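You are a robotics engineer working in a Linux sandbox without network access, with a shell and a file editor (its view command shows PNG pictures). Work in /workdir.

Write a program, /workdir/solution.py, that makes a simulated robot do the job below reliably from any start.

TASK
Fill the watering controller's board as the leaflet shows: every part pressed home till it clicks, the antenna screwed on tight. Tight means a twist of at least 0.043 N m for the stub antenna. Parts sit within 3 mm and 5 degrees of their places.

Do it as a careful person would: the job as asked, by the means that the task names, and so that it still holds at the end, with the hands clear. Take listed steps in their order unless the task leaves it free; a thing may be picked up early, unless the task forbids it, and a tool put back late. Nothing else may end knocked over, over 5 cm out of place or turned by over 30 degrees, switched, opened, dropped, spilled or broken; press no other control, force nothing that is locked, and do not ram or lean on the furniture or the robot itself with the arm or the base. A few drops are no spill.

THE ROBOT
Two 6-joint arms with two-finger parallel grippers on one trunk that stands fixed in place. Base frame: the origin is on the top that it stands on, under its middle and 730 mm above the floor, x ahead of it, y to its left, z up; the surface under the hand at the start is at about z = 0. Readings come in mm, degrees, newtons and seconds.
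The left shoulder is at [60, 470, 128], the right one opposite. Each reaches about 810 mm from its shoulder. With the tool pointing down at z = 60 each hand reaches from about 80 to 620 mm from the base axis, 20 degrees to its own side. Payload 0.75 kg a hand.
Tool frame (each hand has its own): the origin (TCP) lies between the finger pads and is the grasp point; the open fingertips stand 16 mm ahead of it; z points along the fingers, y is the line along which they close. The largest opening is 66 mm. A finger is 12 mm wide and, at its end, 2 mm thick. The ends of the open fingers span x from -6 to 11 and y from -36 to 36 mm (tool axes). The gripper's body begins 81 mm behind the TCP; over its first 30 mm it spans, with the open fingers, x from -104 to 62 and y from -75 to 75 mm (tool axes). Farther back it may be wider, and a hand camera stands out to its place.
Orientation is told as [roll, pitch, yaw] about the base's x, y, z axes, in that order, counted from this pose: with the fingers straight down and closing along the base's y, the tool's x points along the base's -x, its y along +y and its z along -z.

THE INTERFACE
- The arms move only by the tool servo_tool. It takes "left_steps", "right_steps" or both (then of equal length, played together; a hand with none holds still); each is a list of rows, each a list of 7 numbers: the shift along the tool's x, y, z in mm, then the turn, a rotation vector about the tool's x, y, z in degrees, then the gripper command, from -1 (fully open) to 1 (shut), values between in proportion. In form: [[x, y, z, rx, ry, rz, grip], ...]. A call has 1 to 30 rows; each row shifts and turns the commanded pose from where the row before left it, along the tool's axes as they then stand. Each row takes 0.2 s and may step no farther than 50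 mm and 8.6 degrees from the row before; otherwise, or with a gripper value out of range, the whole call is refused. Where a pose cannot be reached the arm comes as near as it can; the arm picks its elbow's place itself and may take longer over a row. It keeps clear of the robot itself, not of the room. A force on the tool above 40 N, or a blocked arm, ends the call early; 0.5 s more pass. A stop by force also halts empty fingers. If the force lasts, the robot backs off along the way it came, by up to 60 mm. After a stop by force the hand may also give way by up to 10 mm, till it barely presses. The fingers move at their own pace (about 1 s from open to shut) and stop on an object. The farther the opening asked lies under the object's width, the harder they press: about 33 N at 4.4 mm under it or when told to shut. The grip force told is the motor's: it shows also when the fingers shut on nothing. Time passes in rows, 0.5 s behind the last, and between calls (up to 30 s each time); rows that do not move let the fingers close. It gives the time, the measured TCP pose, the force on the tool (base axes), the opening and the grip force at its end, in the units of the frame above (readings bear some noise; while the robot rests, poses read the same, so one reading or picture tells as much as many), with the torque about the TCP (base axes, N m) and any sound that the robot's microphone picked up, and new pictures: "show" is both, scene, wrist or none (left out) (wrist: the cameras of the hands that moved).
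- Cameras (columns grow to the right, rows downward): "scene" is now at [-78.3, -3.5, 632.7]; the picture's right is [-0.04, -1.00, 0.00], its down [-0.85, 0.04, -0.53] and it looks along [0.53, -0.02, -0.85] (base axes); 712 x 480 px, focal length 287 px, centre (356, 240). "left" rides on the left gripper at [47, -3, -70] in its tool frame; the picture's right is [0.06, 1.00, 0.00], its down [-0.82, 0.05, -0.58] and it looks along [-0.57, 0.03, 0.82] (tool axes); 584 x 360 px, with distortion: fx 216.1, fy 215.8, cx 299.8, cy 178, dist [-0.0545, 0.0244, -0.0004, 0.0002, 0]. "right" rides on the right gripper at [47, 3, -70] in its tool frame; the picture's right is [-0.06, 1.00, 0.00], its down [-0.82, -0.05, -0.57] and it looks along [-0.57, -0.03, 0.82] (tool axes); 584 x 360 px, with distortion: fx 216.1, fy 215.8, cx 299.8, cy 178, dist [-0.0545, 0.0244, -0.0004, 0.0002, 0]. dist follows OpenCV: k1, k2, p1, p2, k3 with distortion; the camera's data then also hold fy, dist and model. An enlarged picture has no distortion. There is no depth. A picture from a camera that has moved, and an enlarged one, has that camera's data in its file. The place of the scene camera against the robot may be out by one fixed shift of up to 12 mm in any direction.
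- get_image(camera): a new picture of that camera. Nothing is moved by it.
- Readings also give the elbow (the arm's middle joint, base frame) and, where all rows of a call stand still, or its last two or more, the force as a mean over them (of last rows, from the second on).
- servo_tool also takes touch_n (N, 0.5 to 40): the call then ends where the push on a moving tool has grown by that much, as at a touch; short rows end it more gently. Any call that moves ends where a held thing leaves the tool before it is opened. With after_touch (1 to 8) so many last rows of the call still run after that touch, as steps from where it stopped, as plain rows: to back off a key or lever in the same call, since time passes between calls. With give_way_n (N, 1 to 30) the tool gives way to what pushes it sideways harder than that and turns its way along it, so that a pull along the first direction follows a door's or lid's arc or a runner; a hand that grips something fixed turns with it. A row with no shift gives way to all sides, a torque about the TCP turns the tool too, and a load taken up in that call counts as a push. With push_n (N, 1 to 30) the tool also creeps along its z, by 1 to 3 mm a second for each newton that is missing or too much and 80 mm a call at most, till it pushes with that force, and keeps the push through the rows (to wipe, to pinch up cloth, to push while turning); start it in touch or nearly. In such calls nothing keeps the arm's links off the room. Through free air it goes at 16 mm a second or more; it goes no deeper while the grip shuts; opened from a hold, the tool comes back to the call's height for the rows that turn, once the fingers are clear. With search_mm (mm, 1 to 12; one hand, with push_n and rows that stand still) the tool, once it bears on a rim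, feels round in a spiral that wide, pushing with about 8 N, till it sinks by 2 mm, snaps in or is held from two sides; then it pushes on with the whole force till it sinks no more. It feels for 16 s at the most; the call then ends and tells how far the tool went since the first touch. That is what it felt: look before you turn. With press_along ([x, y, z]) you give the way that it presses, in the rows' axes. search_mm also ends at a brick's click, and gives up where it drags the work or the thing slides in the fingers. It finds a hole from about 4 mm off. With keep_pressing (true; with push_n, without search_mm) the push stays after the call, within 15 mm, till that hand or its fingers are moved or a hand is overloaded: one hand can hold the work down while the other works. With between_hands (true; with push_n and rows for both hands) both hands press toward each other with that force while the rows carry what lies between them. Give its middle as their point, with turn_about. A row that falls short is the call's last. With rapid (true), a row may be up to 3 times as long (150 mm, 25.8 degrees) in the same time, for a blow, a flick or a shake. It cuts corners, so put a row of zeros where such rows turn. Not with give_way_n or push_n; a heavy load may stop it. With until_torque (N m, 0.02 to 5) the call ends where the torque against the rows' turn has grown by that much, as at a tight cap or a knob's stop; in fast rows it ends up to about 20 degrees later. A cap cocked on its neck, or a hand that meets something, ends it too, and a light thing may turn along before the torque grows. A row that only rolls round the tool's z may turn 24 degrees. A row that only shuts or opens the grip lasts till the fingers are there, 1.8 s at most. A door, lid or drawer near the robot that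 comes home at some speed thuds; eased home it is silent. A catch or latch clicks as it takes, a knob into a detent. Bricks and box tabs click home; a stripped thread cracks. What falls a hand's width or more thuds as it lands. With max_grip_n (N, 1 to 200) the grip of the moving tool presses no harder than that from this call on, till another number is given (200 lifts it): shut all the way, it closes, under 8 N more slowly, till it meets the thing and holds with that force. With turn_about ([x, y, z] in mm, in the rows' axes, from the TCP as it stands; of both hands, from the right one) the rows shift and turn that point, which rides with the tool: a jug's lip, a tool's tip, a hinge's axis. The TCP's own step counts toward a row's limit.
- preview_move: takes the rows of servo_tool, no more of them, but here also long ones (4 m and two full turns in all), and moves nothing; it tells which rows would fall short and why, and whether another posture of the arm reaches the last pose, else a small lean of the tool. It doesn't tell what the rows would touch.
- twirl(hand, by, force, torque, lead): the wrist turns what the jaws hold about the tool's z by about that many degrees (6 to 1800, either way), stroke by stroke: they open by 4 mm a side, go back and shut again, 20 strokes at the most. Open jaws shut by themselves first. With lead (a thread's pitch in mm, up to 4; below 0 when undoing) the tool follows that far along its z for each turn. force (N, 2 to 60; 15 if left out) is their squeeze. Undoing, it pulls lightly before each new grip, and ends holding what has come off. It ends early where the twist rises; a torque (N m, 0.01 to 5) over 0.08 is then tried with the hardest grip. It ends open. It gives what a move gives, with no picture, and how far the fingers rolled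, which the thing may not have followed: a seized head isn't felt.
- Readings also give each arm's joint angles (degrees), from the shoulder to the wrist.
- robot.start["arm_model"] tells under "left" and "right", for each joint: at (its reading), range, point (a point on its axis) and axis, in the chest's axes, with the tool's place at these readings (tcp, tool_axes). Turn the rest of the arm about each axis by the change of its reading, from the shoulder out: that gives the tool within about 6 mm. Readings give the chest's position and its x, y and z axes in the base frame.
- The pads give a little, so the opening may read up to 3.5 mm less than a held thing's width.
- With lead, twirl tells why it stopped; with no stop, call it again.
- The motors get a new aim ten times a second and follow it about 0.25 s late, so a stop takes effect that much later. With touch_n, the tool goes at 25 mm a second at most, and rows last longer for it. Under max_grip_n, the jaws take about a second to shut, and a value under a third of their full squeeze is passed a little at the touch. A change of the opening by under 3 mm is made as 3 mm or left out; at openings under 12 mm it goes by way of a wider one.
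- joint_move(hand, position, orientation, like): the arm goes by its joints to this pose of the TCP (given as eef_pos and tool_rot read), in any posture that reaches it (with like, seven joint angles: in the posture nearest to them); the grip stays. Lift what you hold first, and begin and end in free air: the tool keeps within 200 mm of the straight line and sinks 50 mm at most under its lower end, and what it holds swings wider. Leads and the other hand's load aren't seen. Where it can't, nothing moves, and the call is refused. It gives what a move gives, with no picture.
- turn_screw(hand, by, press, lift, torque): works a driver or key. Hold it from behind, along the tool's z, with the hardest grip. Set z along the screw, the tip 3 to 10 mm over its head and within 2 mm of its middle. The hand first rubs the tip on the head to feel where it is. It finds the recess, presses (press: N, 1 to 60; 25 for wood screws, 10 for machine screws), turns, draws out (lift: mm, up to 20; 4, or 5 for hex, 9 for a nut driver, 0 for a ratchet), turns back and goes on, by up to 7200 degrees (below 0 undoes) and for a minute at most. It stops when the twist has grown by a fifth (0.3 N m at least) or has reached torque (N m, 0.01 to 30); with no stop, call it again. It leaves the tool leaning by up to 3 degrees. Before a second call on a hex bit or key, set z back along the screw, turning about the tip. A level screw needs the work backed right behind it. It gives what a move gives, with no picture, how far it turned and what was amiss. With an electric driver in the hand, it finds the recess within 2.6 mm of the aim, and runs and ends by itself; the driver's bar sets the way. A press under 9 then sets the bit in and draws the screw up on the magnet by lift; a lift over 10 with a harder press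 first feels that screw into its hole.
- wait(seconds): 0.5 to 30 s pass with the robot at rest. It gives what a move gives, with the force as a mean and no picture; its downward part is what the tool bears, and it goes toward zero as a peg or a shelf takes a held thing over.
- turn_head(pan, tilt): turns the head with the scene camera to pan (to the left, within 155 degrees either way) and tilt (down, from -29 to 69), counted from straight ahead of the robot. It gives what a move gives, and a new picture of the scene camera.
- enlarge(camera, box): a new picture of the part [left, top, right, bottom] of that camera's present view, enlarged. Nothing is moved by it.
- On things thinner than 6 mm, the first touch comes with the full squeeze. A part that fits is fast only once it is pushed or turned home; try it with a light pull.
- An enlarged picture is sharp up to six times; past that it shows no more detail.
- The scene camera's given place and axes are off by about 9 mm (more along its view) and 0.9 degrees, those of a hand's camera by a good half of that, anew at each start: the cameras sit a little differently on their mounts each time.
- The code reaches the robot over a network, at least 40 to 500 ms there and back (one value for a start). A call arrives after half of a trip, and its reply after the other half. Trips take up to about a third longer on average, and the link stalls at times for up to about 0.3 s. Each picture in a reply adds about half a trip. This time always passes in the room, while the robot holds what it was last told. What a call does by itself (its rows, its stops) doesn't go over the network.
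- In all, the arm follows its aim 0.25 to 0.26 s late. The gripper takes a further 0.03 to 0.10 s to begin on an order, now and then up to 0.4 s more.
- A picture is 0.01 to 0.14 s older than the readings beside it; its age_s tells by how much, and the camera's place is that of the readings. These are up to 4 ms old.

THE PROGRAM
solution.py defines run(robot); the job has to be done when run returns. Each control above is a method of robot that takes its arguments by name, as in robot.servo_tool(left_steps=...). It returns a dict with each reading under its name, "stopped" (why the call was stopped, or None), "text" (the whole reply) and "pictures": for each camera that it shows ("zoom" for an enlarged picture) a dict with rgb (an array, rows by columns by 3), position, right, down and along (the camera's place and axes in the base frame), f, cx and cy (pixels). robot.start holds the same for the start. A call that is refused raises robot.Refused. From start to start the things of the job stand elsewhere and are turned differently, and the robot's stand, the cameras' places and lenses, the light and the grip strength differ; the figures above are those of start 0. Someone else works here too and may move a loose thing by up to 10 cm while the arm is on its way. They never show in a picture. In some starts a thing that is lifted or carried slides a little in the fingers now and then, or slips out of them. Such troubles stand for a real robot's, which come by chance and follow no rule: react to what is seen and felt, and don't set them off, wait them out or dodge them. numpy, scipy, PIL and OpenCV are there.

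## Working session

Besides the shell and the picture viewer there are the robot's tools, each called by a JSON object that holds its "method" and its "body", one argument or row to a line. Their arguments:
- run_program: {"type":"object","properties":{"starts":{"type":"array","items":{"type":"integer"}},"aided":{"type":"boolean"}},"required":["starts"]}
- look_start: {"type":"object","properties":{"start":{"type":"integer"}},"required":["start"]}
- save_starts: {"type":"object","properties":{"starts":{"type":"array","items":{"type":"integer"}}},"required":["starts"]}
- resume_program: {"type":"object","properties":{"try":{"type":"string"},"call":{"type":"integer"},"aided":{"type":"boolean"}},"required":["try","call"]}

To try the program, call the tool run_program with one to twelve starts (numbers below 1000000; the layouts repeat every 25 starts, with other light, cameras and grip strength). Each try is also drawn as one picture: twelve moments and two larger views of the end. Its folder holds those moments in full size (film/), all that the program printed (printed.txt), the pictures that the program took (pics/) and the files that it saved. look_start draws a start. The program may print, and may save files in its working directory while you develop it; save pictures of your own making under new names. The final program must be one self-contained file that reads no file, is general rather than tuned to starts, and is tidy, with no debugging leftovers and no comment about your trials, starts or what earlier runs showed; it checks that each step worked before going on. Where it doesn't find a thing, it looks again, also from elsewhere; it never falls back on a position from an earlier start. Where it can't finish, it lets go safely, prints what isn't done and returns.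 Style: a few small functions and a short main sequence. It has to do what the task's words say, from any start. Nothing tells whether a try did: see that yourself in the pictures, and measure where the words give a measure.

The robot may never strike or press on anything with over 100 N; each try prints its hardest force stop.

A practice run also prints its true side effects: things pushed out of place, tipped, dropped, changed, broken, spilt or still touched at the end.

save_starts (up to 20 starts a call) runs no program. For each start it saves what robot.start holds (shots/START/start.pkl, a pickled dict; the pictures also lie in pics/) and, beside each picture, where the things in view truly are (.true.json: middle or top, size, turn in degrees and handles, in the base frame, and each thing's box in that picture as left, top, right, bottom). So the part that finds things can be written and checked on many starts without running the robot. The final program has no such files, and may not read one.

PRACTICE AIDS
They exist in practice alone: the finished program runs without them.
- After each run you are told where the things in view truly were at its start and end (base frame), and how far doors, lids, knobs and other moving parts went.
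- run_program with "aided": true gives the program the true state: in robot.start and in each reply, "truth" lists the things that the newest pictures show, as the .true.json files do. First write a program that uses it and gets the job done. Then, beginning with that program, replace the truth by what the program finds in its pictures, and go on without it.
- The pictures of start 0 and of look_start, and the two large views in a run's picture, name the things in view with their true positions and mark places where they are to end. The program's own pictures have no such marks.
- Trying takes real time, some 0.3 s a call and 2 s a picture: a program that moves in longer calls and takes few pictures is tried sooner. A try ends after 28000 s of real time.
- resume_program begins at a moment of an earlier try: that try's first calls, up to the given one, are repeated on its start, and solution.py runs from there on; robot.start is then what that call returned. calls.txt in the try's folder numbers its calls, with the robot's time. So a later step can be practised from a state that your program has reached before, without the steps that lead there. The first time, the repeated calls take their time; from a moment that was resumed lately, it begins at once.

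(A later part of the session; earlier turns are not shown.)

View /workdir/tmp/a.png

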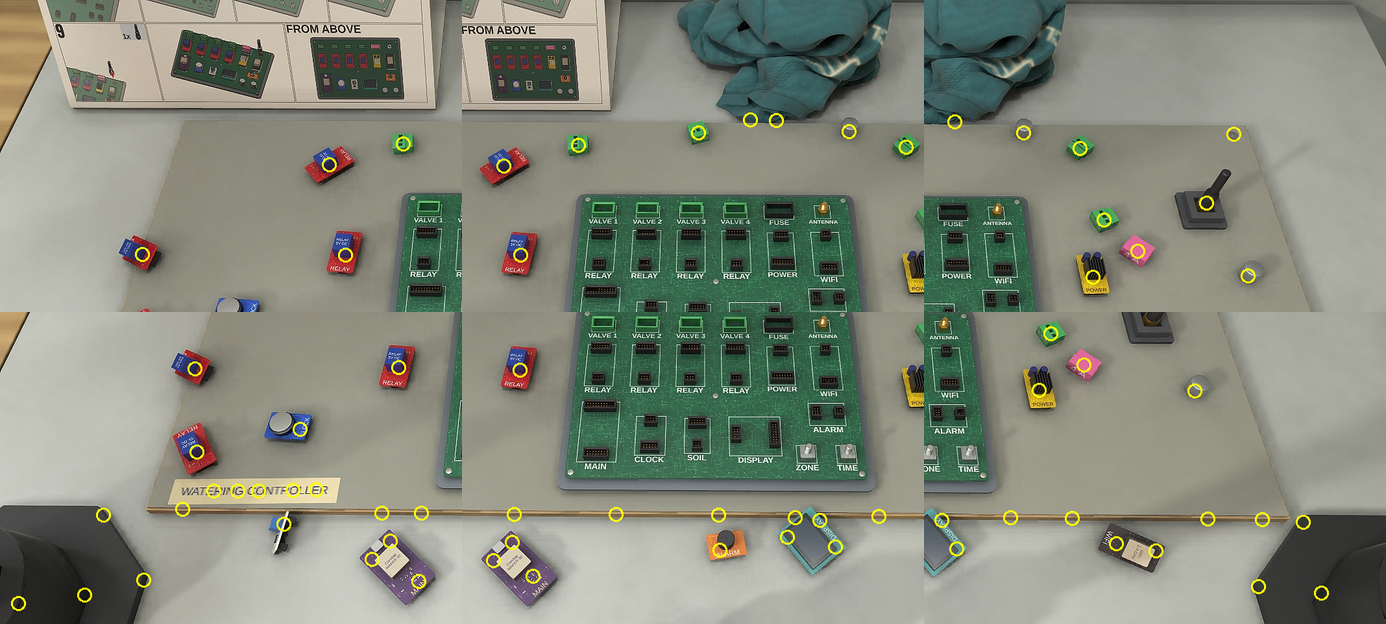

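```bash
cd /workdir && ls . src exp tools tmp runs && wc -l src/*.py && cat src/a_geom.py src/b_shapes.py
```

```text
.:
exp
pics
runs
shots
solution.py
src
start0
tmp
tools
truth_all.txt

exp:
collect.py
common.py
insert1.py
press.py
servo.py

runs:
002_start1
004_start0
005_start0
006_start0
007_start0
007_start12
007_start23
008_start0
008_start2
008_start4
008_start8
009_start1
009_start3
010_start1
011_start1
012_start3
013_start0
013_start12
013_start13
013_start17
013_start18
013_start23
013_start4
013_start5

src:
a_geom.py
b_shapes.py
c_vision.py
d_kine.py
e_robot.py
f_calibrate.py
g_search.py

tmp:
a.png
arm.pkl
b.png
c.png
cal.pkl
cal_ant.py
cal_arm.py
cal_arm2.py
cal_board.py
cal_finger.py
cal_models.py
mounts.pkl
ortho.py
servo_fit.py
stiff.py
t1.py
t2.py
t3.py
t_spots.py

tools:
build.py
dev.py
mont.py
shapefit.py
  153 src/a_geom.py
  126 src/b_shapes.py
  244 src/c_vision.py
   92 src/d_kine.py
  176 src/e_robot.py
  111 src/f_calibrate.py
   74 src/g_search.py
  976 total
"""Fill the watering controller's board in the leaflet's order.

Every thing is described by a few convex solids. Pictures are fitted to these shapes,
which gives each pose against the camera; grips and moves are planned on the same
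shapes. Lengths are in mm, poses are 4 x 4 matrices, and a_b is the pose of b in a.
"""
import itertools
from dataclasses import dataclass, field

import cv2
import numpy as np
from numpy.linalg import inv, norm
from scipy.optimize import least_squares
from scipy.spatial import ConvexHull
from scipy.spatial.transform import Rotation


# ---------------------------------------------------------------- poses

UP = np.array([0, 0, 1.0])


def pose(at=(0, 0, 0), turn=np.eye(3)):
    T = np.eye(4)
    T[:3, :3], T[:3, 3] = turn, at
    return T


def rot(vector):
    """Rotation matrix of a rotation vector in degrees."""
    return cv2.Rodrigues(np.radians(np.array(vector, float)))[0]


def rotvec(R):
    return Rotation.from_matrix(R[:3, :3]).as_rotvec(degrees=True)


def apply(T, points):
    return np.asarray(points, float) @ T[:3, :3].T + T[:3, 3]


def shifted(T, by):
    return pose(T[:3, 3] + by, T[:3, :3])


def offset(A, B):
    """The shift and the turn that take pose B to pose A."""
    return np.r_[A[:3, 3] - B[:3, 3], rotvec(A[:3, :3] @ B[:3, :3].T)]


def nudged(T, by):
    return pose(T[:3, 3] + by[:3], rot(by[3:]) @ T[:3, :3])


def apart(A, B):
    """Distance and angle between two poses."""
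    return norm(offset(A, B).reshape(2, 3), axis=1)


def unit(v):
    return v / np.maximum(norm(v, axis=-1, keepdims=True), 1e-9)


def turn_onto(a, b):
    """The smallest rotation that takes direction a to direction b."""
    axis = np.cross(a, b)
    angle = np.degrees(np.arctan2(norm(axis), np.dot(a, b)))
    return rot(angle * (unit(axis) if norm(axis) > 1e-6 else np.array([1.0, 0, 0])))


def sigmoid(x):
    return 0.5 + 0.5 * np.tanh(0.5 * x)


# ---------------------------------------------------------------- solids

class Solid:
    """The convex hull of some corners, in one colour. Marks along its edges serve the fits."""

    def __init__(self, corners, colour, marked=True):
        self.corners, self.colour, self.marked = np.array(corners, float), colour, marked
        hull = ConvexHull(self.corners)
        self.planes, face = np.unique(hull.equations.round(5) + 0.0, axis=0, return_inverse=True)
        edges = [(*np.delete(hull.simplices[i], k), face[i], face[j])
                 for i, near in enumerate(hull.neighbors) for k, j in enumerate(near)
                 if i < j and face[i] != face[j]]
        self.ends, sides = np.array(edges)[:, :2], np.array(edges)[:, 2:]
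        self.sides = self.planes[sides, :3]
        self.middle = (self.corners.min(0) + self.corners.max(0)) / 2
        self.radius = norm(self.corners - self.middle, axis=1).max()

    def moved(self, T):
        other = object.__new__(Solid)
        other.__dict__.update(self.__dict__)
        normals = self.planes[:, :3] @ T[:3, :3].T
        other.planes = np.c_[normals, self.planes[:, 3] - normals @ T[:3, 3]]
        other.corners, other.middle = apply(T, self.corners), apply(T, self.middle)
        other.sides = self.sides @ T[:3, :3].T
        return other

    def marks(self, spacing):
        """Points along the edges: the edge of each and the share of the way along it."""
        length = norm(self.corners[self.ends[:, 1]] - self.corners[self.ends[:, 0]], axis=1)
        count = np.maximum(np.round(length / spacing).astype(int), 1)
        edge = np.repeat(np.arange(len(count)), count)
        return edge, (np.arange(count.sum()) - (np.cumsum(count) - count)[edge] + 0.5) / count[edge]

    def along(self, edge, share):
        a, b = self.corners[self.ends[edge, 0]], self.corners[self.ends[edge, 1]]
        return a + (b - a) * share[:, None], b - a

    def distance(self, points):
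        """Signed distance of points from the solid (a lower bound near its corners)."""
        return (points @ self.planes[:, :3].T + self.planes[:, 3]).max(-1)


def prism(outline, z0, z1, colour, marked=True):
    return Solid([(x, y, z) for z in (z0, z1) for x, y in outline], colour, marked)


def box(x, y, width, depth, z0, z1, colour, corner=0.0, marked=True):
    """A box around (x, y); its upright edges may be rounded with the radius `corner`."""
    outline = []
    for k, (sx, sy) in enumerate(((1, 1), (-1, 1), (-1, -1), (1, -1))):
        for angle in np.radians(90 * k + np.array([0, 30, 60, 90] if corner else [0])):
            outline.append((x + sx * (width / 2 - corner) + corner * np.cos(angle),
                            y + sy * (depth / 2 - corner) + corner * np.sin(angle)))
    return prism(outline, z0, z1, colour, marked)


def disc(x, y, across, z0, z1, colour, marked=True):
    angles = np.radians(np.arange(0, 360, 15))
    radius = across / 2 * 1.005
    return prism(np.c_[x + radius * np.cos(angles), y + radius * np.sin(angles)], z0, z1, colour, marked)


def moved(solids, T):
    return [s.moved(T) for s in solids]


def cast(solids, eye, rays):
    """For unit rays from the eye: the solid that each meets first (or -1) and how far off."""
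    first, depth = np.full(len(rays), -1), np.full(len(rays), np.inf)
    for k, s in enumerate(solids):
        to = s.middle - eye
        near = np.flatnonzero(rays @ to > np.sqrt(max(to @ to - s.radius ** 2, 0)) - 1e-6)
        if len(near):
            slope = s.planes[:, :3] @ rays[near].T + 1e-12
            reach = -(s.planes[:, :3] @ eye + s.planes[:, 3])[:, None] / slope
            enter = np.where(slope < 0, reach, 0).max(0)
            hit = (enter < np.where(slope > 0, reach, np.inf).min(0)) & (enter < depth[near])
            first[near[hit]], depth[near[hit]] = k, enter[hit]
    return first, depth


# ---------------------------------------------------------------- the kit

# Tinted surfaces: hue, least strength, spread of hue. Grey ones: range of light, most tinge.
HUES = {'red': (24, 0.5, 18), 'blue': (-98, 0.45, 25), 'green': (165, 0.4, 22), 'purple': (-65, 0.3, 22),
        'yellow': (79, 0.5, 14), 'teal': (-149, 0.45, 18), 'orange': (54, 0.65, 13), 'pink': (-2, 0.3, 20),
        'board': (180, 0.25, 30), 'brass': (65, 0.4, 20)}
GREYS = {'black': (-9, -0.55, 0.55), 'dark': (-9, -0.2, 0.45), 'light': (-0.3, 9, 0.3), 'bright': (0.1, 9, 0.35),
         'grey': (-9, 9, 0.35), 'screen': (-9, 0, 9), 'any': (-9, 9, 9)}

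BOARD_TOP, MAT_TOP = 24.0, 11.0
PLUG = 8.0  # height of a plug, which is also how deep it goes home
DECK = 9.6  # top of a module's circuit board


def resting_poses(solids):
    """The poses in which a shape lies on level ground at z = 0, each with its tipping angle."""
    corners = np.vstack([s.corners for s in solids])
    weight = np.average([s.middle for s in solids], 0, [ConvexHull(s.corners).volume for s in solids])
    rests = []
    for plane in Solid(corners, 'any').planes:
        T = pose(-plane[3] * UP, turn_onto(plane[:3], -UP))
        points, centre = apply(T, corners), apply(T, weight)
        foot = points[points[:, 2] < 0.02, :2] - centre[:2]
        if np.linalg.svd(foot - foot.mean(0))[1][-1] > 0.5:
            margin = np.degrees(np.arctan2(-ConvexHull(foot).equations[:, 2].max(), centre[2]))
            if margin > 3:
                rests.append((T, margin))
    return sorted(rests, key=lambda rest: -rest[0][2, 2])


@dataclass
class Kind:
    """A kind of part. Its frame has z up from the plug's tip, and is the board's once seated."""
    solids: list
    handle: Solid
    seats: list
    outline: tuple
    sockets: list
    colour: str
    depth: float = PLUG
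    round: bool = False

    def __post_init__(self):
        self.corners = np.vstack([s.corners for s in self.solids])
        self.middle = (self.corners.min(0) + self.corners.max(0)) / 2
        self.radius = norm(self.corners - self.middle, axis=1).max()
        self.skin = np.vstack([s.along(*s.marks(3.0))[0] for s in self.solids] + [self.corners])
        self.rests = resting_poses(self.solids)


def module(size, colour, pins, seats, handle, *others):
    """A circuit board with a plug under each end; `pins` counts their columns, near end first."""
    plugs, sockets = [], []
    for side, count in zip((-1, 1), pins):
        offset, length = side * (max(size) / 2 - 5.5), count * 2.54 + 0.3
        x, y, w, d = (0, offset, length, 5.1) if size[1] > size[0] else (offset, 0, 5.1, length)
        plugs.append(box(x, y, w, d, 0, PLUG, 'black'))
        sockets.append(box(x, y, w + 4.2, d + 4.2, 0, 8.2, 'black'))
    solids = [box(0, 0, *size, PLUG, DECK, colour, 1.5), handle, *others, *plugs]
    return Kind(solids, handle, seats, np.add(size, 1.6), sockets, colour)


def block(body, plug, colour, socket, seats, outline, *others):
    handle = box(0, 0, *body, plug[2], 21, colour, 1.0)
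    return Kind([handle, box(0, 0, *plug[:2], 0, plug[2], colour), *others], handle, seats, outline,
                [box(0, 0, plug[0] + 4.3, plug[1] + 4.3, 0, plug[2] + 0.2, socket)], colour, plug[2])


def label(x, y, width, depth):
    return box(x, y, width, depth, DECK, DECK + 0.02, 'any', marked=False)


def lid(x, y, width, depth, top):
    return box(x, y, width, depth, top - 0.05, top + 0.02, 'bright', 1.2, marked=False)


COLUMNS = (-112, -68, -24, 20)
KNOB, WHIP = disc(0, 0, 19.3, 0, 16, 'grey'), disc(0, 0, 8.6, 30, 62, 'dark')
KINDS = {
    'terminal block': block((20, 12), (18, 9, 8), 'green', 'green', [(x, 72) for x in COLUMNS], (23.6, 14.6),
                            *(box(x, -6, 3.5, 0.1, 10.6, 14.5, 'dark') for x in (-6, 0, 6))),
    'fuse': block((26, 12), (24, 10, 9), 'pink', 'black', [(64, 72)], (29.6, 15.6)),
    'relay': module((26, 46), 'red', (3, 6), [(x, 26) for x in COLUMNS],
                    box(0, 2, 15.5, 19, DECK, 23.6, 'blue'), label(0, -19, 19, 5)),
    'wireless board': module((26, 48), 'dark', (5, 2), [(108, 24)],
                             box(0, 2, 16, 22, DECK, 17.6, 'grey', 1.2), lid(0, 2, 16, 22, 17.6),
                             label(0, -20, 14, 5)),
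    'power module': module((24, 42), 'yellow', (7, 4), [(64, 26)], box(0, 1, 16, 16, DECK, 22.6, 'black'),
                           disc(-5, 15, 7, DECK, 19.4, 'blue'), disc(5, 15, 7, DECK, 19.4, 'blue')),
    'soil board': module((22, 34), 'light', (2, 5), [(-17, -50)], box(0, 6, 10, 10, DECK, 18.6, 'blue'),
                         box(0, -5.4, 5, 5, DECK, 10.8, 'black')),
    'clock board': module((26, 38), 'blue', (5, 3), [(-60, -50)], disc(0, 4, 23, DECK, 15.1, 'black'),
                          disc(0, 4, 20, 15.1, 17.5, 'any'), label(0, -15, 21, 5)),
    'main controller': module((34, 60), 'purple', (7, 10), [(-108, -46)],
                              box(0, 4, 20, 22, DECK, 17.6, 'grey', 1.2), lid(0, 4, 20, 22, 17.6),
                              box(0, 25, 9, 7.5, DECK, 12.8, 'grey', 1.2)),
    'alarm': module((32, 22), 'orange', (3, 2), [(104, -27)], disc(0, 2.5, 14.9, DECK, 18.4, 'dark'),
                    label(0, -7.5, 20, 4)),
    'display': module((46, 38), 'teal', (5, 9), [(36, -50)], box(0, 2, 40, 28, DECK, 16.6, 'dark'),
                      box(0, 2, 35, 23, 16.6, 16.7, 'screen')),
    'knob': Kind([KNOB], KNOB, [(82, -68), (118, -68)], (17.6, 17.6),
                 [box(0, 0, 13, 13, 0, 6.5, 'light'), disc(0, 0, 5.8, 6.5, 16.7, 'light')], 'grey', round=True),
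    'antenna': Kind([disc(0, 0, 15.8, 0, 13, 'brass'), disc(0, 0, 12.6, 13, 30, 'dark'), WHIP], WHIP, [(108, 73)],
                    (15.6, 15.6), [disc(0, 0, 9.4, 0, 7, 'brass', False), disc(0, 0, 6.3, 7, 14, 'brass', False)],
                    'black', round=True),
}


def board_solids():
    """The empty carrier board; its frame lies on the green face, x right and y away from the robot."""
    solids = [box(0, 0, 270, 184, -1.6, 0, 'board', 4), box(0, 0, 286, 200, -11.6, -7.6, 'any', 10, False)]
    for kind in KINDS.values():
        w, d = kind.outline
        for x, y in kind.seats:
            solids += moved(kind.sockets, pose((x, y, 0)))
            for side in (-1, 1):
                solids += [box(x + side * w / 2, y, 0.02, d, 0, 0.01, 'line'),
                           box(x, y + side * d / 2, w, 0.02, 0, 0.01, 'line')]
    return solids


BOARD = board_solids()
MAT = [box(0, 0, 800, 320, -MAT_TOP, 0, 'any')]
HOLDER = [box(0, 0, 44, 44, -4, 0, 'dark', 3), box(0, 0, 33.5, 33.5, 0, 10, 'dark')]
```

```bash
cd /workdir && cat src/c_vision.py src/d_kine.py
```

```text
# ---------------------------------------------------------------- pictures

class View:
    """A picture without distortion, its colours balanced so that the bench is a grey of 1."""

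    def __init__(self, picture, grey):
        self.f, self.centre = picture['f'], np.array([picture['cx'] - 0.5, picture['cy'] - 0.5])
        self.read = camera_pose(picture)
        self.rgb = picture['rgb'].astype(np.float32) / np.float32(grey)
        self.size = np.array(self.rgb.shape[1::-1])
        self.tones = tones(cv2.GaussianBlur(self.rgb, (0, 0), 0.7))

    def pixels(self, points):
        points = np.asarray(points, float)
        return self.centre + self.f * points[..., :2] / np.maximum(points[..., 2:], 1)

    def rays(self, pixels):
        flat = (np.asarray(pixels, float) - self.centre) / self.f
        return unit(np.concatenate([flat, np.ones_like(flat[..., :1])], -1))

    def shows(self, pixels, margin=0):
        return ((pixels >= margin) & (pixels <= self.size - 1 - margin)).all(-1)

    def sample(self, pixels):
        return cv2.remap(self.tones, np.float32(pixels), None, cv2.INTER_LINEAR,
                         borderMode=cv2.BORDER_REPLICATE)


def camera_pose(picture):
    axes = np.c_[picture['right'], picture['down'], picture['along']]
    return pose(picture['position'], Rotation.from_matrix(axes).as_matrix())


def tones(rgb):
    """Two chroma values and the logarithm of the brightness."""
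    r, g, b = np.moveaxis(np.float32(rgb), -1, 0)
    level = (r + g + b) / 3 + 0.12
    return np.stack([(r - g) / level, (r + g - 2 * b) / (np.float32(1.732) * level), np.log(level / 1.12)], -1)


def bench_grey(rgb):
    """The colour of the plain surfaces in a picture."""
    pixels = np.float32(rgb[::3, ::3]).reshape(-1, 3) + 1
    level = pixels.mean(1)
    plain = (np.ptp(pixels, axis=1) < 0.4 * level) & (level > np.percentile(level, 35))
    return np.median(pixels[plain], axis=0)


def likeness(tone, colour):
    """How well these tones suit a surface of that colour, from 0 to 1, in shade or glare."""
    strength, light = np.hypot(tone[..., 0], tone[..., 1]), tone[..., 2]
    if colour in GREYS:
        low, high, tinge = GREYS[colour]
        return sigmoid((light - low) / 0.1) * sigmoid((high - light) / 0.1) * sigmoid((tinge - strength) / 0.05)
    hue, weakest, spread = HUES[colour]
    off = (np.degrees(np.arctan2(tone[..., 1], tone[..., 0])) - hue + 180) % 360 - 180
    return sigmoid((strength - weakest) / (0.2 * weakest)) * np.exp(-0.5 * (off / spread) ** 4)


# ---------------------------------------------------------------- fitting shapes to edges

@dataclass
class Edges:
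    """Marks on a shape's visible edges, and the evidence for an edge on a line across each."""
    points: np.ndarray
    pixels: np.ndarray
    normals: np.ndarray
    evidence: np.ndarray
    weight: np.ndarray
    source: np.ndarray


def visible_marks(view, solids, cam_thing, hiding, spacing):
    """Marks on the edges that the camera sees, with the solids on their inner and outer side."""
    eye, found = inv(cam_thing)[:3, 3], []
    for k, s in enumerate(solids):
        middle = apply(cam_thing, s.middle)
        if s.marked and view.shows(view.pixels(middle), -1.5 * view.f * s.radius / max(middle[2], 1)):
            gap = spacing * norm(middle) / view.f
            edge, share = s.marks(gap)
            points, way = s.along(edge, share)
            facing = (s.sides[edge] * (eye - points)[:, None]).sum(2) > 0
            sharp = (s.sides[edge].prod(1).sum(1) < 0.5) & (s.colour != 'line')
            keep = facing.any(1) & (sharp | ~facing.all(1))
            found.append(np.c_[points, way, s.sides[edge].sum(1), np.minimum(norm(way, axis=1) / gap, 1),
                               np.full(len(edge), k), edge, share][keep])
    found = np.vstack(found) if found else np.zeros((0, 13))
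    found = found[view.shows(view.pixels(apply(cam_thing, found[:, :3])), 3)]
    points, way = found[:, :3], unit(found[:, 3:6])
    sight = unit(points - eye)
    out = unit(np.cross(sight, way))
    out *= np.where((out * found[:, 6:9]).sum(1) < 0, -1, 1)[:, None]
    far = norm(points - eye, axis=1)
    everything = solids + moved(hiding, inv(cam_thing))
    aside = out * 1.5 / view.f
    first, depth = cast(everything, eye, np.vstack([sight, unit(sight - aside), unit(sight + aside)]))
    first, depth = first.reshape(3, -1), depth.reshape(3, -1)
    keep = (depth[0] > far - 0.15) & (first[1:] < len(solids)).all(0)
    return found[keep], out[keep], first[1, keep], first[2, keep]


def find_edges(view, solids, cam_thing, hiding, reach, spacing):
    found, out, inner, outer = visible_marks(view, solids, cam_thing, hiding, spacing)
    if len(found) < 8:
        return None
    points = found[:, :3]
    pixels = view.pixels(apply(cam_thing, points))
    tangents = unit(view.pixels(apply(cam_thing, points + 0.1 * unit(found[:, 3:6]))) - pixels)
    normals = tangents[:, ::-1] * [1, -1]
    outward = view.pixels(apply(cam_thing, points + 0.1 * out)) - pixels
    normals *= np.where((normals * outward).sum(1) < 0, -1, 1)[:, None]
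    line = pixels[:, None] + np.arange(-reach - 3, reach + 4)[None, :, None] * normals[:, None]
    tone = sum(view.sample(line + side * tangents[:, None]) for side in (-1.5, 0, 1.5)) / 3

    def across(values, by):
        return values[:, 3 + by:values.shape[1] - 3 + by]

    def suits(solid_index, by):
        result = np.zeros((len(points), 2 * reach + 1))
        for colour in set(colours[solid_index]) - {None, 'line'}:
            rows = colours[solid_index] == colour
            result[rows] = likeness(across(tone, by)[rows], colour)
        return result

    colours = np.array([s.colour for s in solids] + [None])
    step = norm((across(tone, 1) - across(tone, -1)) * [0.6, 0.6, 1], axis=2)
    inside, outside = suits(inner, -3), np.where(outer[:, None] < 0, 1 - 0.7 * suits(inner, 3), suits(outer, 3))
    crease = colours[inner] == colours[outer]
    evidence = step / (step + 0.08) * (0.25 + 0.75 * inside) * (0.4 + 0.6 * outside)
    printed = colours[found[:, 10].astype(int)] == 'line'
    light = tone[..., 2]
    ridge = np.maximum(across(light, 0) - np.maximum(across(light, -3), across(light, 3)), 0)
    evidence[printed] = (ridge / (ridge + 0.25))[printed]
    sharpness = np.where(printed[:, None], across(light, 0), step)
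    peak = (sharpness >= np.roll(sharpness, 1, 1)) & (sharpness > np.roll(sharpness, -1, 1))
    before, after = np.roll(sharpness, 1, 1), np.roll(sharpness, -1, 1)
    exact = np.arange(-reach, reach + 1) + np.clip(
        0.5 * (before - after) / np.minimum(before - 2 * sharpness + after, -1e-6), -0.5, 0.5)
    peak[:, [0, -1]] = False
    weight = found[:, 9] * np.where(crease & ~printed, 0.35, 1)
    return Edges(points, pixels, normals, np.stack([evidence * peak * view.shows(across(line, 0)), exact]),
                 weight, found[:, 10:])


def match_edges(view, edges, cam_thing, blur):
    """For each mark the likeliest edge: the miss in pixels, its trust, and the miss's slopes."""
    points = apply(cam_thing, edges.points)
    miss = edges.evidence[1] - ((view.pixels(points) - edges.pixels) * edges.normals).sum(1)[:, None]
    trust = edges.evidence[0] ** 2 * np.exp(-0.5 * (miss / blur) ** 2)
    rows, best = np.arange(len(points)), trust.argmax(1)
    pull = np.c_[edges.normals, -(edges.normals * points[:, :2]).sum(1) / points[:, 2]] * view.f / points[:, 2:]
    slopes = np.c_[pull, np.radians(np.cross(points - cam_thing[:3, 3], pull))]
    return miss[rows, best], trust[rows, best] / (trust[rows, best] + 0.04), slopes


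@dataclass
class Fit:
    pose: np.ndarray
    score: float = 0.0
    marks: float = 0.0
    spread: np.ndarray = field(default_factory=lambda: 1e4 * np.eye(6))  # covariance of `offset`
    merit: float = 0.0


def doubt(shift, turn, up=UP, height=None, tilt=None):
    """What is known of a pose beforehand: to so many mm and degrees, and better against `up`."""
    along, prior = np.outer(up, up), np.zeros((6, 6))
    prior[:3, :3] = along / (height or shift) ** 2 + (np.eye(3) - along) / shift ** 2
    prior[3:, 3:] = along / turn ** 2 + (np.eye(3) - along) / (tilt or turn) ** 2
    return prior


def fit(view, solids, guess, reach, prior, hiding=(), spacing=7):
    """Refine a pose in the camera's frame; its edges may lie up to `reach` pixels off."""
    T, hiding = guess, list(hiding)
    for reach in [r for r in (reach, reach // 2) if r > 4] + [4, 3]:
        edges = find_edges(view, solids, T, hiding, reach, spacing)
        if edges is None:
            return Fit(guess)
        for blur in np.maximum(reach * np.array([0.6, 0.45, 0.35, 0.25]), 0.8):
            miss, trust, slopes = match_edges(view, edges, T, blur)
            weight = trust * edges.weight / (1 + (miss / blur) ** 2) / blur ** 2 * 0.25
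            normal = slopes.T @ (slopes * weight[:, None]) + prior
            step = np.linalg.solve(normal, slopes.T @ (weight * miss) - prior @ offset(T, guess))
            T = pose(T[:3, 3] + step[:3], rot(step[3:]) @ T[:3, :3])
    trust = match_edges(view, edges, T, 0.8)[1]
    return Fit(T, np.average(trust, weights=edges.weight), edges.weight.sum(), inv(normal))


# ---------------------------------------------------------------- searching

def edge_directions(image, faint):
    """Cosine and sine of twice each edge's direction; edges under `faint` fade out."""
    gx, gy = (np.atleast_3d(cv2.Sobel(image, cv2.CV_32F, *order, scale=0.25)) for order in ((1, 0), (0, 1)))
    xx, yy, xy = (gx * gx).sum(2), (gy * gy).sum(2), (gx * gy).sum(2)
    return (xx - yy) / (xx + yy + faint ** 2), 2 * xy / (xx + yy + faint ** 2)


class Patch:
    """A coarse cut-out of a view, against which a shape is tried in many poses."""

    def __init__(self, view, point, radius, grain=1.0):
        self.view, self.step = view, max(grain * view.f / point[2], 1.0)
        ticks = np.arange(-int(radius / grain), int(radius / grain) + 1) * self.step
        self.grid = view.pixels(point) + np.stack(np.meshgrid(ticks, ticks), -1)
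        soft = tones(cv2.GaussianBlur(view.rgb, (0, 0), 0.4 * self.step))
        self.tones = cv2.remap(soft, np.float32(self.grid), None, cv2.INTER_LINEAR, borderMode=cv2.BORDER_REPLICATE)
        self.known = np.float32(view.shows(self.grid))
        self.votes = {}
        self.lines = [line * self.known for line in edge_directions(self.tones * np.float32([0.6, 0.6, 1]), 0.1)]

    def hide(self, solids):
        first = cast(solids, np.zeros(3), self.view.rays(self.grid).reshape(-1, 3))[0]
        self.known *= first.reshape(self.known.shape) < 0
        self.lines = [line * self.known for line in self.lines]

    def vote(self, colour):
        if colour not in self.votes:
            like = likeness(self.tones, colour)
            common = np.average(like, weights=self.known + 1e-6)
            self.votes[colour] = np.float32(np.log((0.9 * like + 0.1) / (0.9 * max(common, 0.2) + 0.1)) * self.known)
        return self.votes[colour]

    def best_place(self, solids, cam_thing):
        """Slide the shape over the patch: the best score, and the pose carried to that place."""
        view = self.view
        corners = view.pixels(apply(cam_thing, np.vstack([s.corners for s in solids])))
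        low = np.clip((corners.min(0) - self.grid[0, 0]) / self.step - 1, 0, len(self.grid) - 2).astype(int)
        high = np.clip((corners.max(0) - self.grid[0, 0]) / self.step + 3, low + 2, len(self.grid)).astype(int)
        pixels = self.grid[low[1]:high[1], low[0]:high[0]]
        thing_cam = inv(cam_thing)
        first = cast(solids, thing_cam[:3, 3], view.rays(pixels).reshape(-1, 3) @ thing_cam[:3, :3].T)[0]
        colours = sorted({s.colour for s in solids})
        drawn = np.array([colours.index(s.colour) for s in solids] + [-1])[first].reshape(pixels.shape[:2])
        areas = np.float32(drawn[..., None] == np.arange(len(colours)))
        layers = [(self.vote(c), areas[..., k]) for k, c in enumerate(colours)]
        layers += [(3 * seen, line) for seen, line in zip(self.lines, edge_directions(areas, 0.4))]
        total = sum(cv2.matchTemplate(seen, drawing, cv2.TM_CCORR) for seen, drawing in layers)
        _, score, _, place = cv2.minMaxLoc(total)
        centre = view.pixels(cam_thing[:3, 3])
        swing = turn_onto(view.rays(centre), view.rays(centre + (place - low) * self.step))
        return score, pose(turn=swing) @ cam_thing


# ---------------------------------------------------------------- the arms' kinematics

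SIDES = {'left': -1, 'right': 1}
DOWN = np.diag([-1.0, 1, -1])
UPPER_ARM, CRANK, FOREARM, HAND = 305.94, 11.31, 300.0, 199.8
LIMITS = np.array([[-175, -104, 2, -175, -105, -175], [175, 70, 178, 175, 126, 175]])


def shoulder(side):
    return np.array([60, -470 * side, 128.0])


def links(q, side):
    """The elbow, the wrist and the tool's pose at these joint angles."""
    swing = rot([0, 0, side * q[0]])
    elbow = shoulder(side) + swing @ rot([0, q[1] + CRANK, 0])[:, 2] * UPPER_ARM
    forearm = swing @ rot([0, q[1] + q[2], 0])
    wrist = elbow + FOREARM * forearm[:, 2]
    R = forearm @ rot([0, 0, side * q[3]]) @ rot([0, q[4], 0]) @ rot([0, 0, side * q[5]])
    return elbow, wrist, pose(wrist + HAND * R[:, 2], R)


def forward(q, side):
    return links(q, side)[2]


def inverse(T, side):
    """Joint angles for tool poses, elbow up and wrist bent down; NaN where out of reach."""
    R = T[..., :3, :3]
    x, y, z = np.moveaxis(T[..., :3, 3] - HAND * R[..., 2] - shoulder(side), -1, 0)
    swing, span, slope = np.arctan2(y, x), np.sqrt(x * x + y * y + z * z), np.arctan2(np.hypot(x, y), z)
    with np.errstate(invalid='ignore'):
        upper = slope - np.arccos((UPPER_ARM ** 2 + span ** 2 - FOREARM ** 2) / (2 * UPPER_ARM * span))
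        fore = slope + np.arccos((FOREARM ** 2 + span ** 2 - UPPER_ARM ** 2) / (2 * FOREARM * span))
    cs, ss, cf, sf = np.cos(swing), np.sin(swing), np.cos(fore), np.sin(fore)
    axes = np.stack([cs * cf, ss * cf, -sf, -ss, cs, 0 * cs, cs * sf, ss * sf, cf], -1)
    M = axes.reshape(R.shape) @ R
    crank = np.radians(CRANK)
    return np.degrees(np.stack([
        side * swing, upper - crank, fore - upper + crank, side * np.arctan2(M[..., 1, 2], M[..., 0, 2]),
        np.arccos(np.clip(M[..., 2, 2], -1, 1)), side * np.arctan2(M[..., 2, 1], -M[..., 2, 0])], -1))


def slack(q, side):
    """How far gravity bends each joint, and how far friction lets it trail its aim."""
    elbow, wrist, T = links(q, side)
    hand, origin = wrist + 90 * T[:3, 2], shoulder(side)
    hinge, roll = rot([0, 0, side * q[0]])[:, 1], unit(wrist - elbow)

    def lever(point, pivot, axis):
        return np.cross(point - pivot, -UP) @ axis / 1000

    upper = 0.9 * lever(elbow, origin, hinge) + 0.5 * lever(wrist, origin, hinge) + lever(hand, origin, hinge)
    fore = 0.5 * lever(wrist, elbow, hinge) + lever(hand, elbow, hinge)
    sag = [0, 1.26 * upper, fore, 4.5 * side * lever(hand, wrist, roll),
           2.8 * lever(hand, wrist, unit(np.cross(roll, T[:3, 2]))), 0]
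    return np.array(sag), np.array([0.15, 0.2 + 0.7 * abs(upper), 0.45, 0.18, 0.2, 0.17])


def yielding(q, side, point, force):
    """How far the joints' aims must lead for the tool to press with `force` at a point of its own."""
    here = apply(forward(q, side), point)
    levers = np.array([apply(forward(q + 0.01 * axis, side), point) - here for axis in np.eye(6)])
    return levers @ force / np.radians(0.01) / 1000 * [0.6, 0.2, 0.24, 1.8, 1.1, 4]


# ---------------------------------------------------------------- the gripper's shape

TIP = np.array([3.55, 0, 15.9])  # middle of the fingers' end edges


def finger(gap, way, *sections):
    return Solid([(x, way * (gap / 2 + y), z) for z, xs, ys in sections for x in xs for y in ys], 'dark')


def fingers(gap):
    end, back = (15.9, (-1.44, 8.55), (-0.08, 1.5)), (-42, (-23, 20), (5.9, 28))
    return [finger(gap, way, end, back) for way in (-1, 1)]


def finger_roots(gap):
    return [finger(gap, way, (-28, (-18, 18), (4, 22)), (-40, (-30, 30), (4, 28)), (-78, (-30, 30), (4, 30)))
            for way in (-1, 1)]


HAND_BODY = [box(0, 0, 42, 152, -101, -76, 'dark'), box(51, 0, 26, 32, -95, -66, 'dark'),
             Solid([(x, y, z) for x, z in ((-30, -100), (-106, -98), (-116, -112), (-75, -140), (-30, -135))
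                    for y in (-26, 26)], 'dark'),
             box(0, 0, 84, 84, -235, -85, 'dark', 25)]
HAND_CORNERS = np.vstack([s.corners for s in fingers(66) + finger_roots(66) + HAND_BODY])
```

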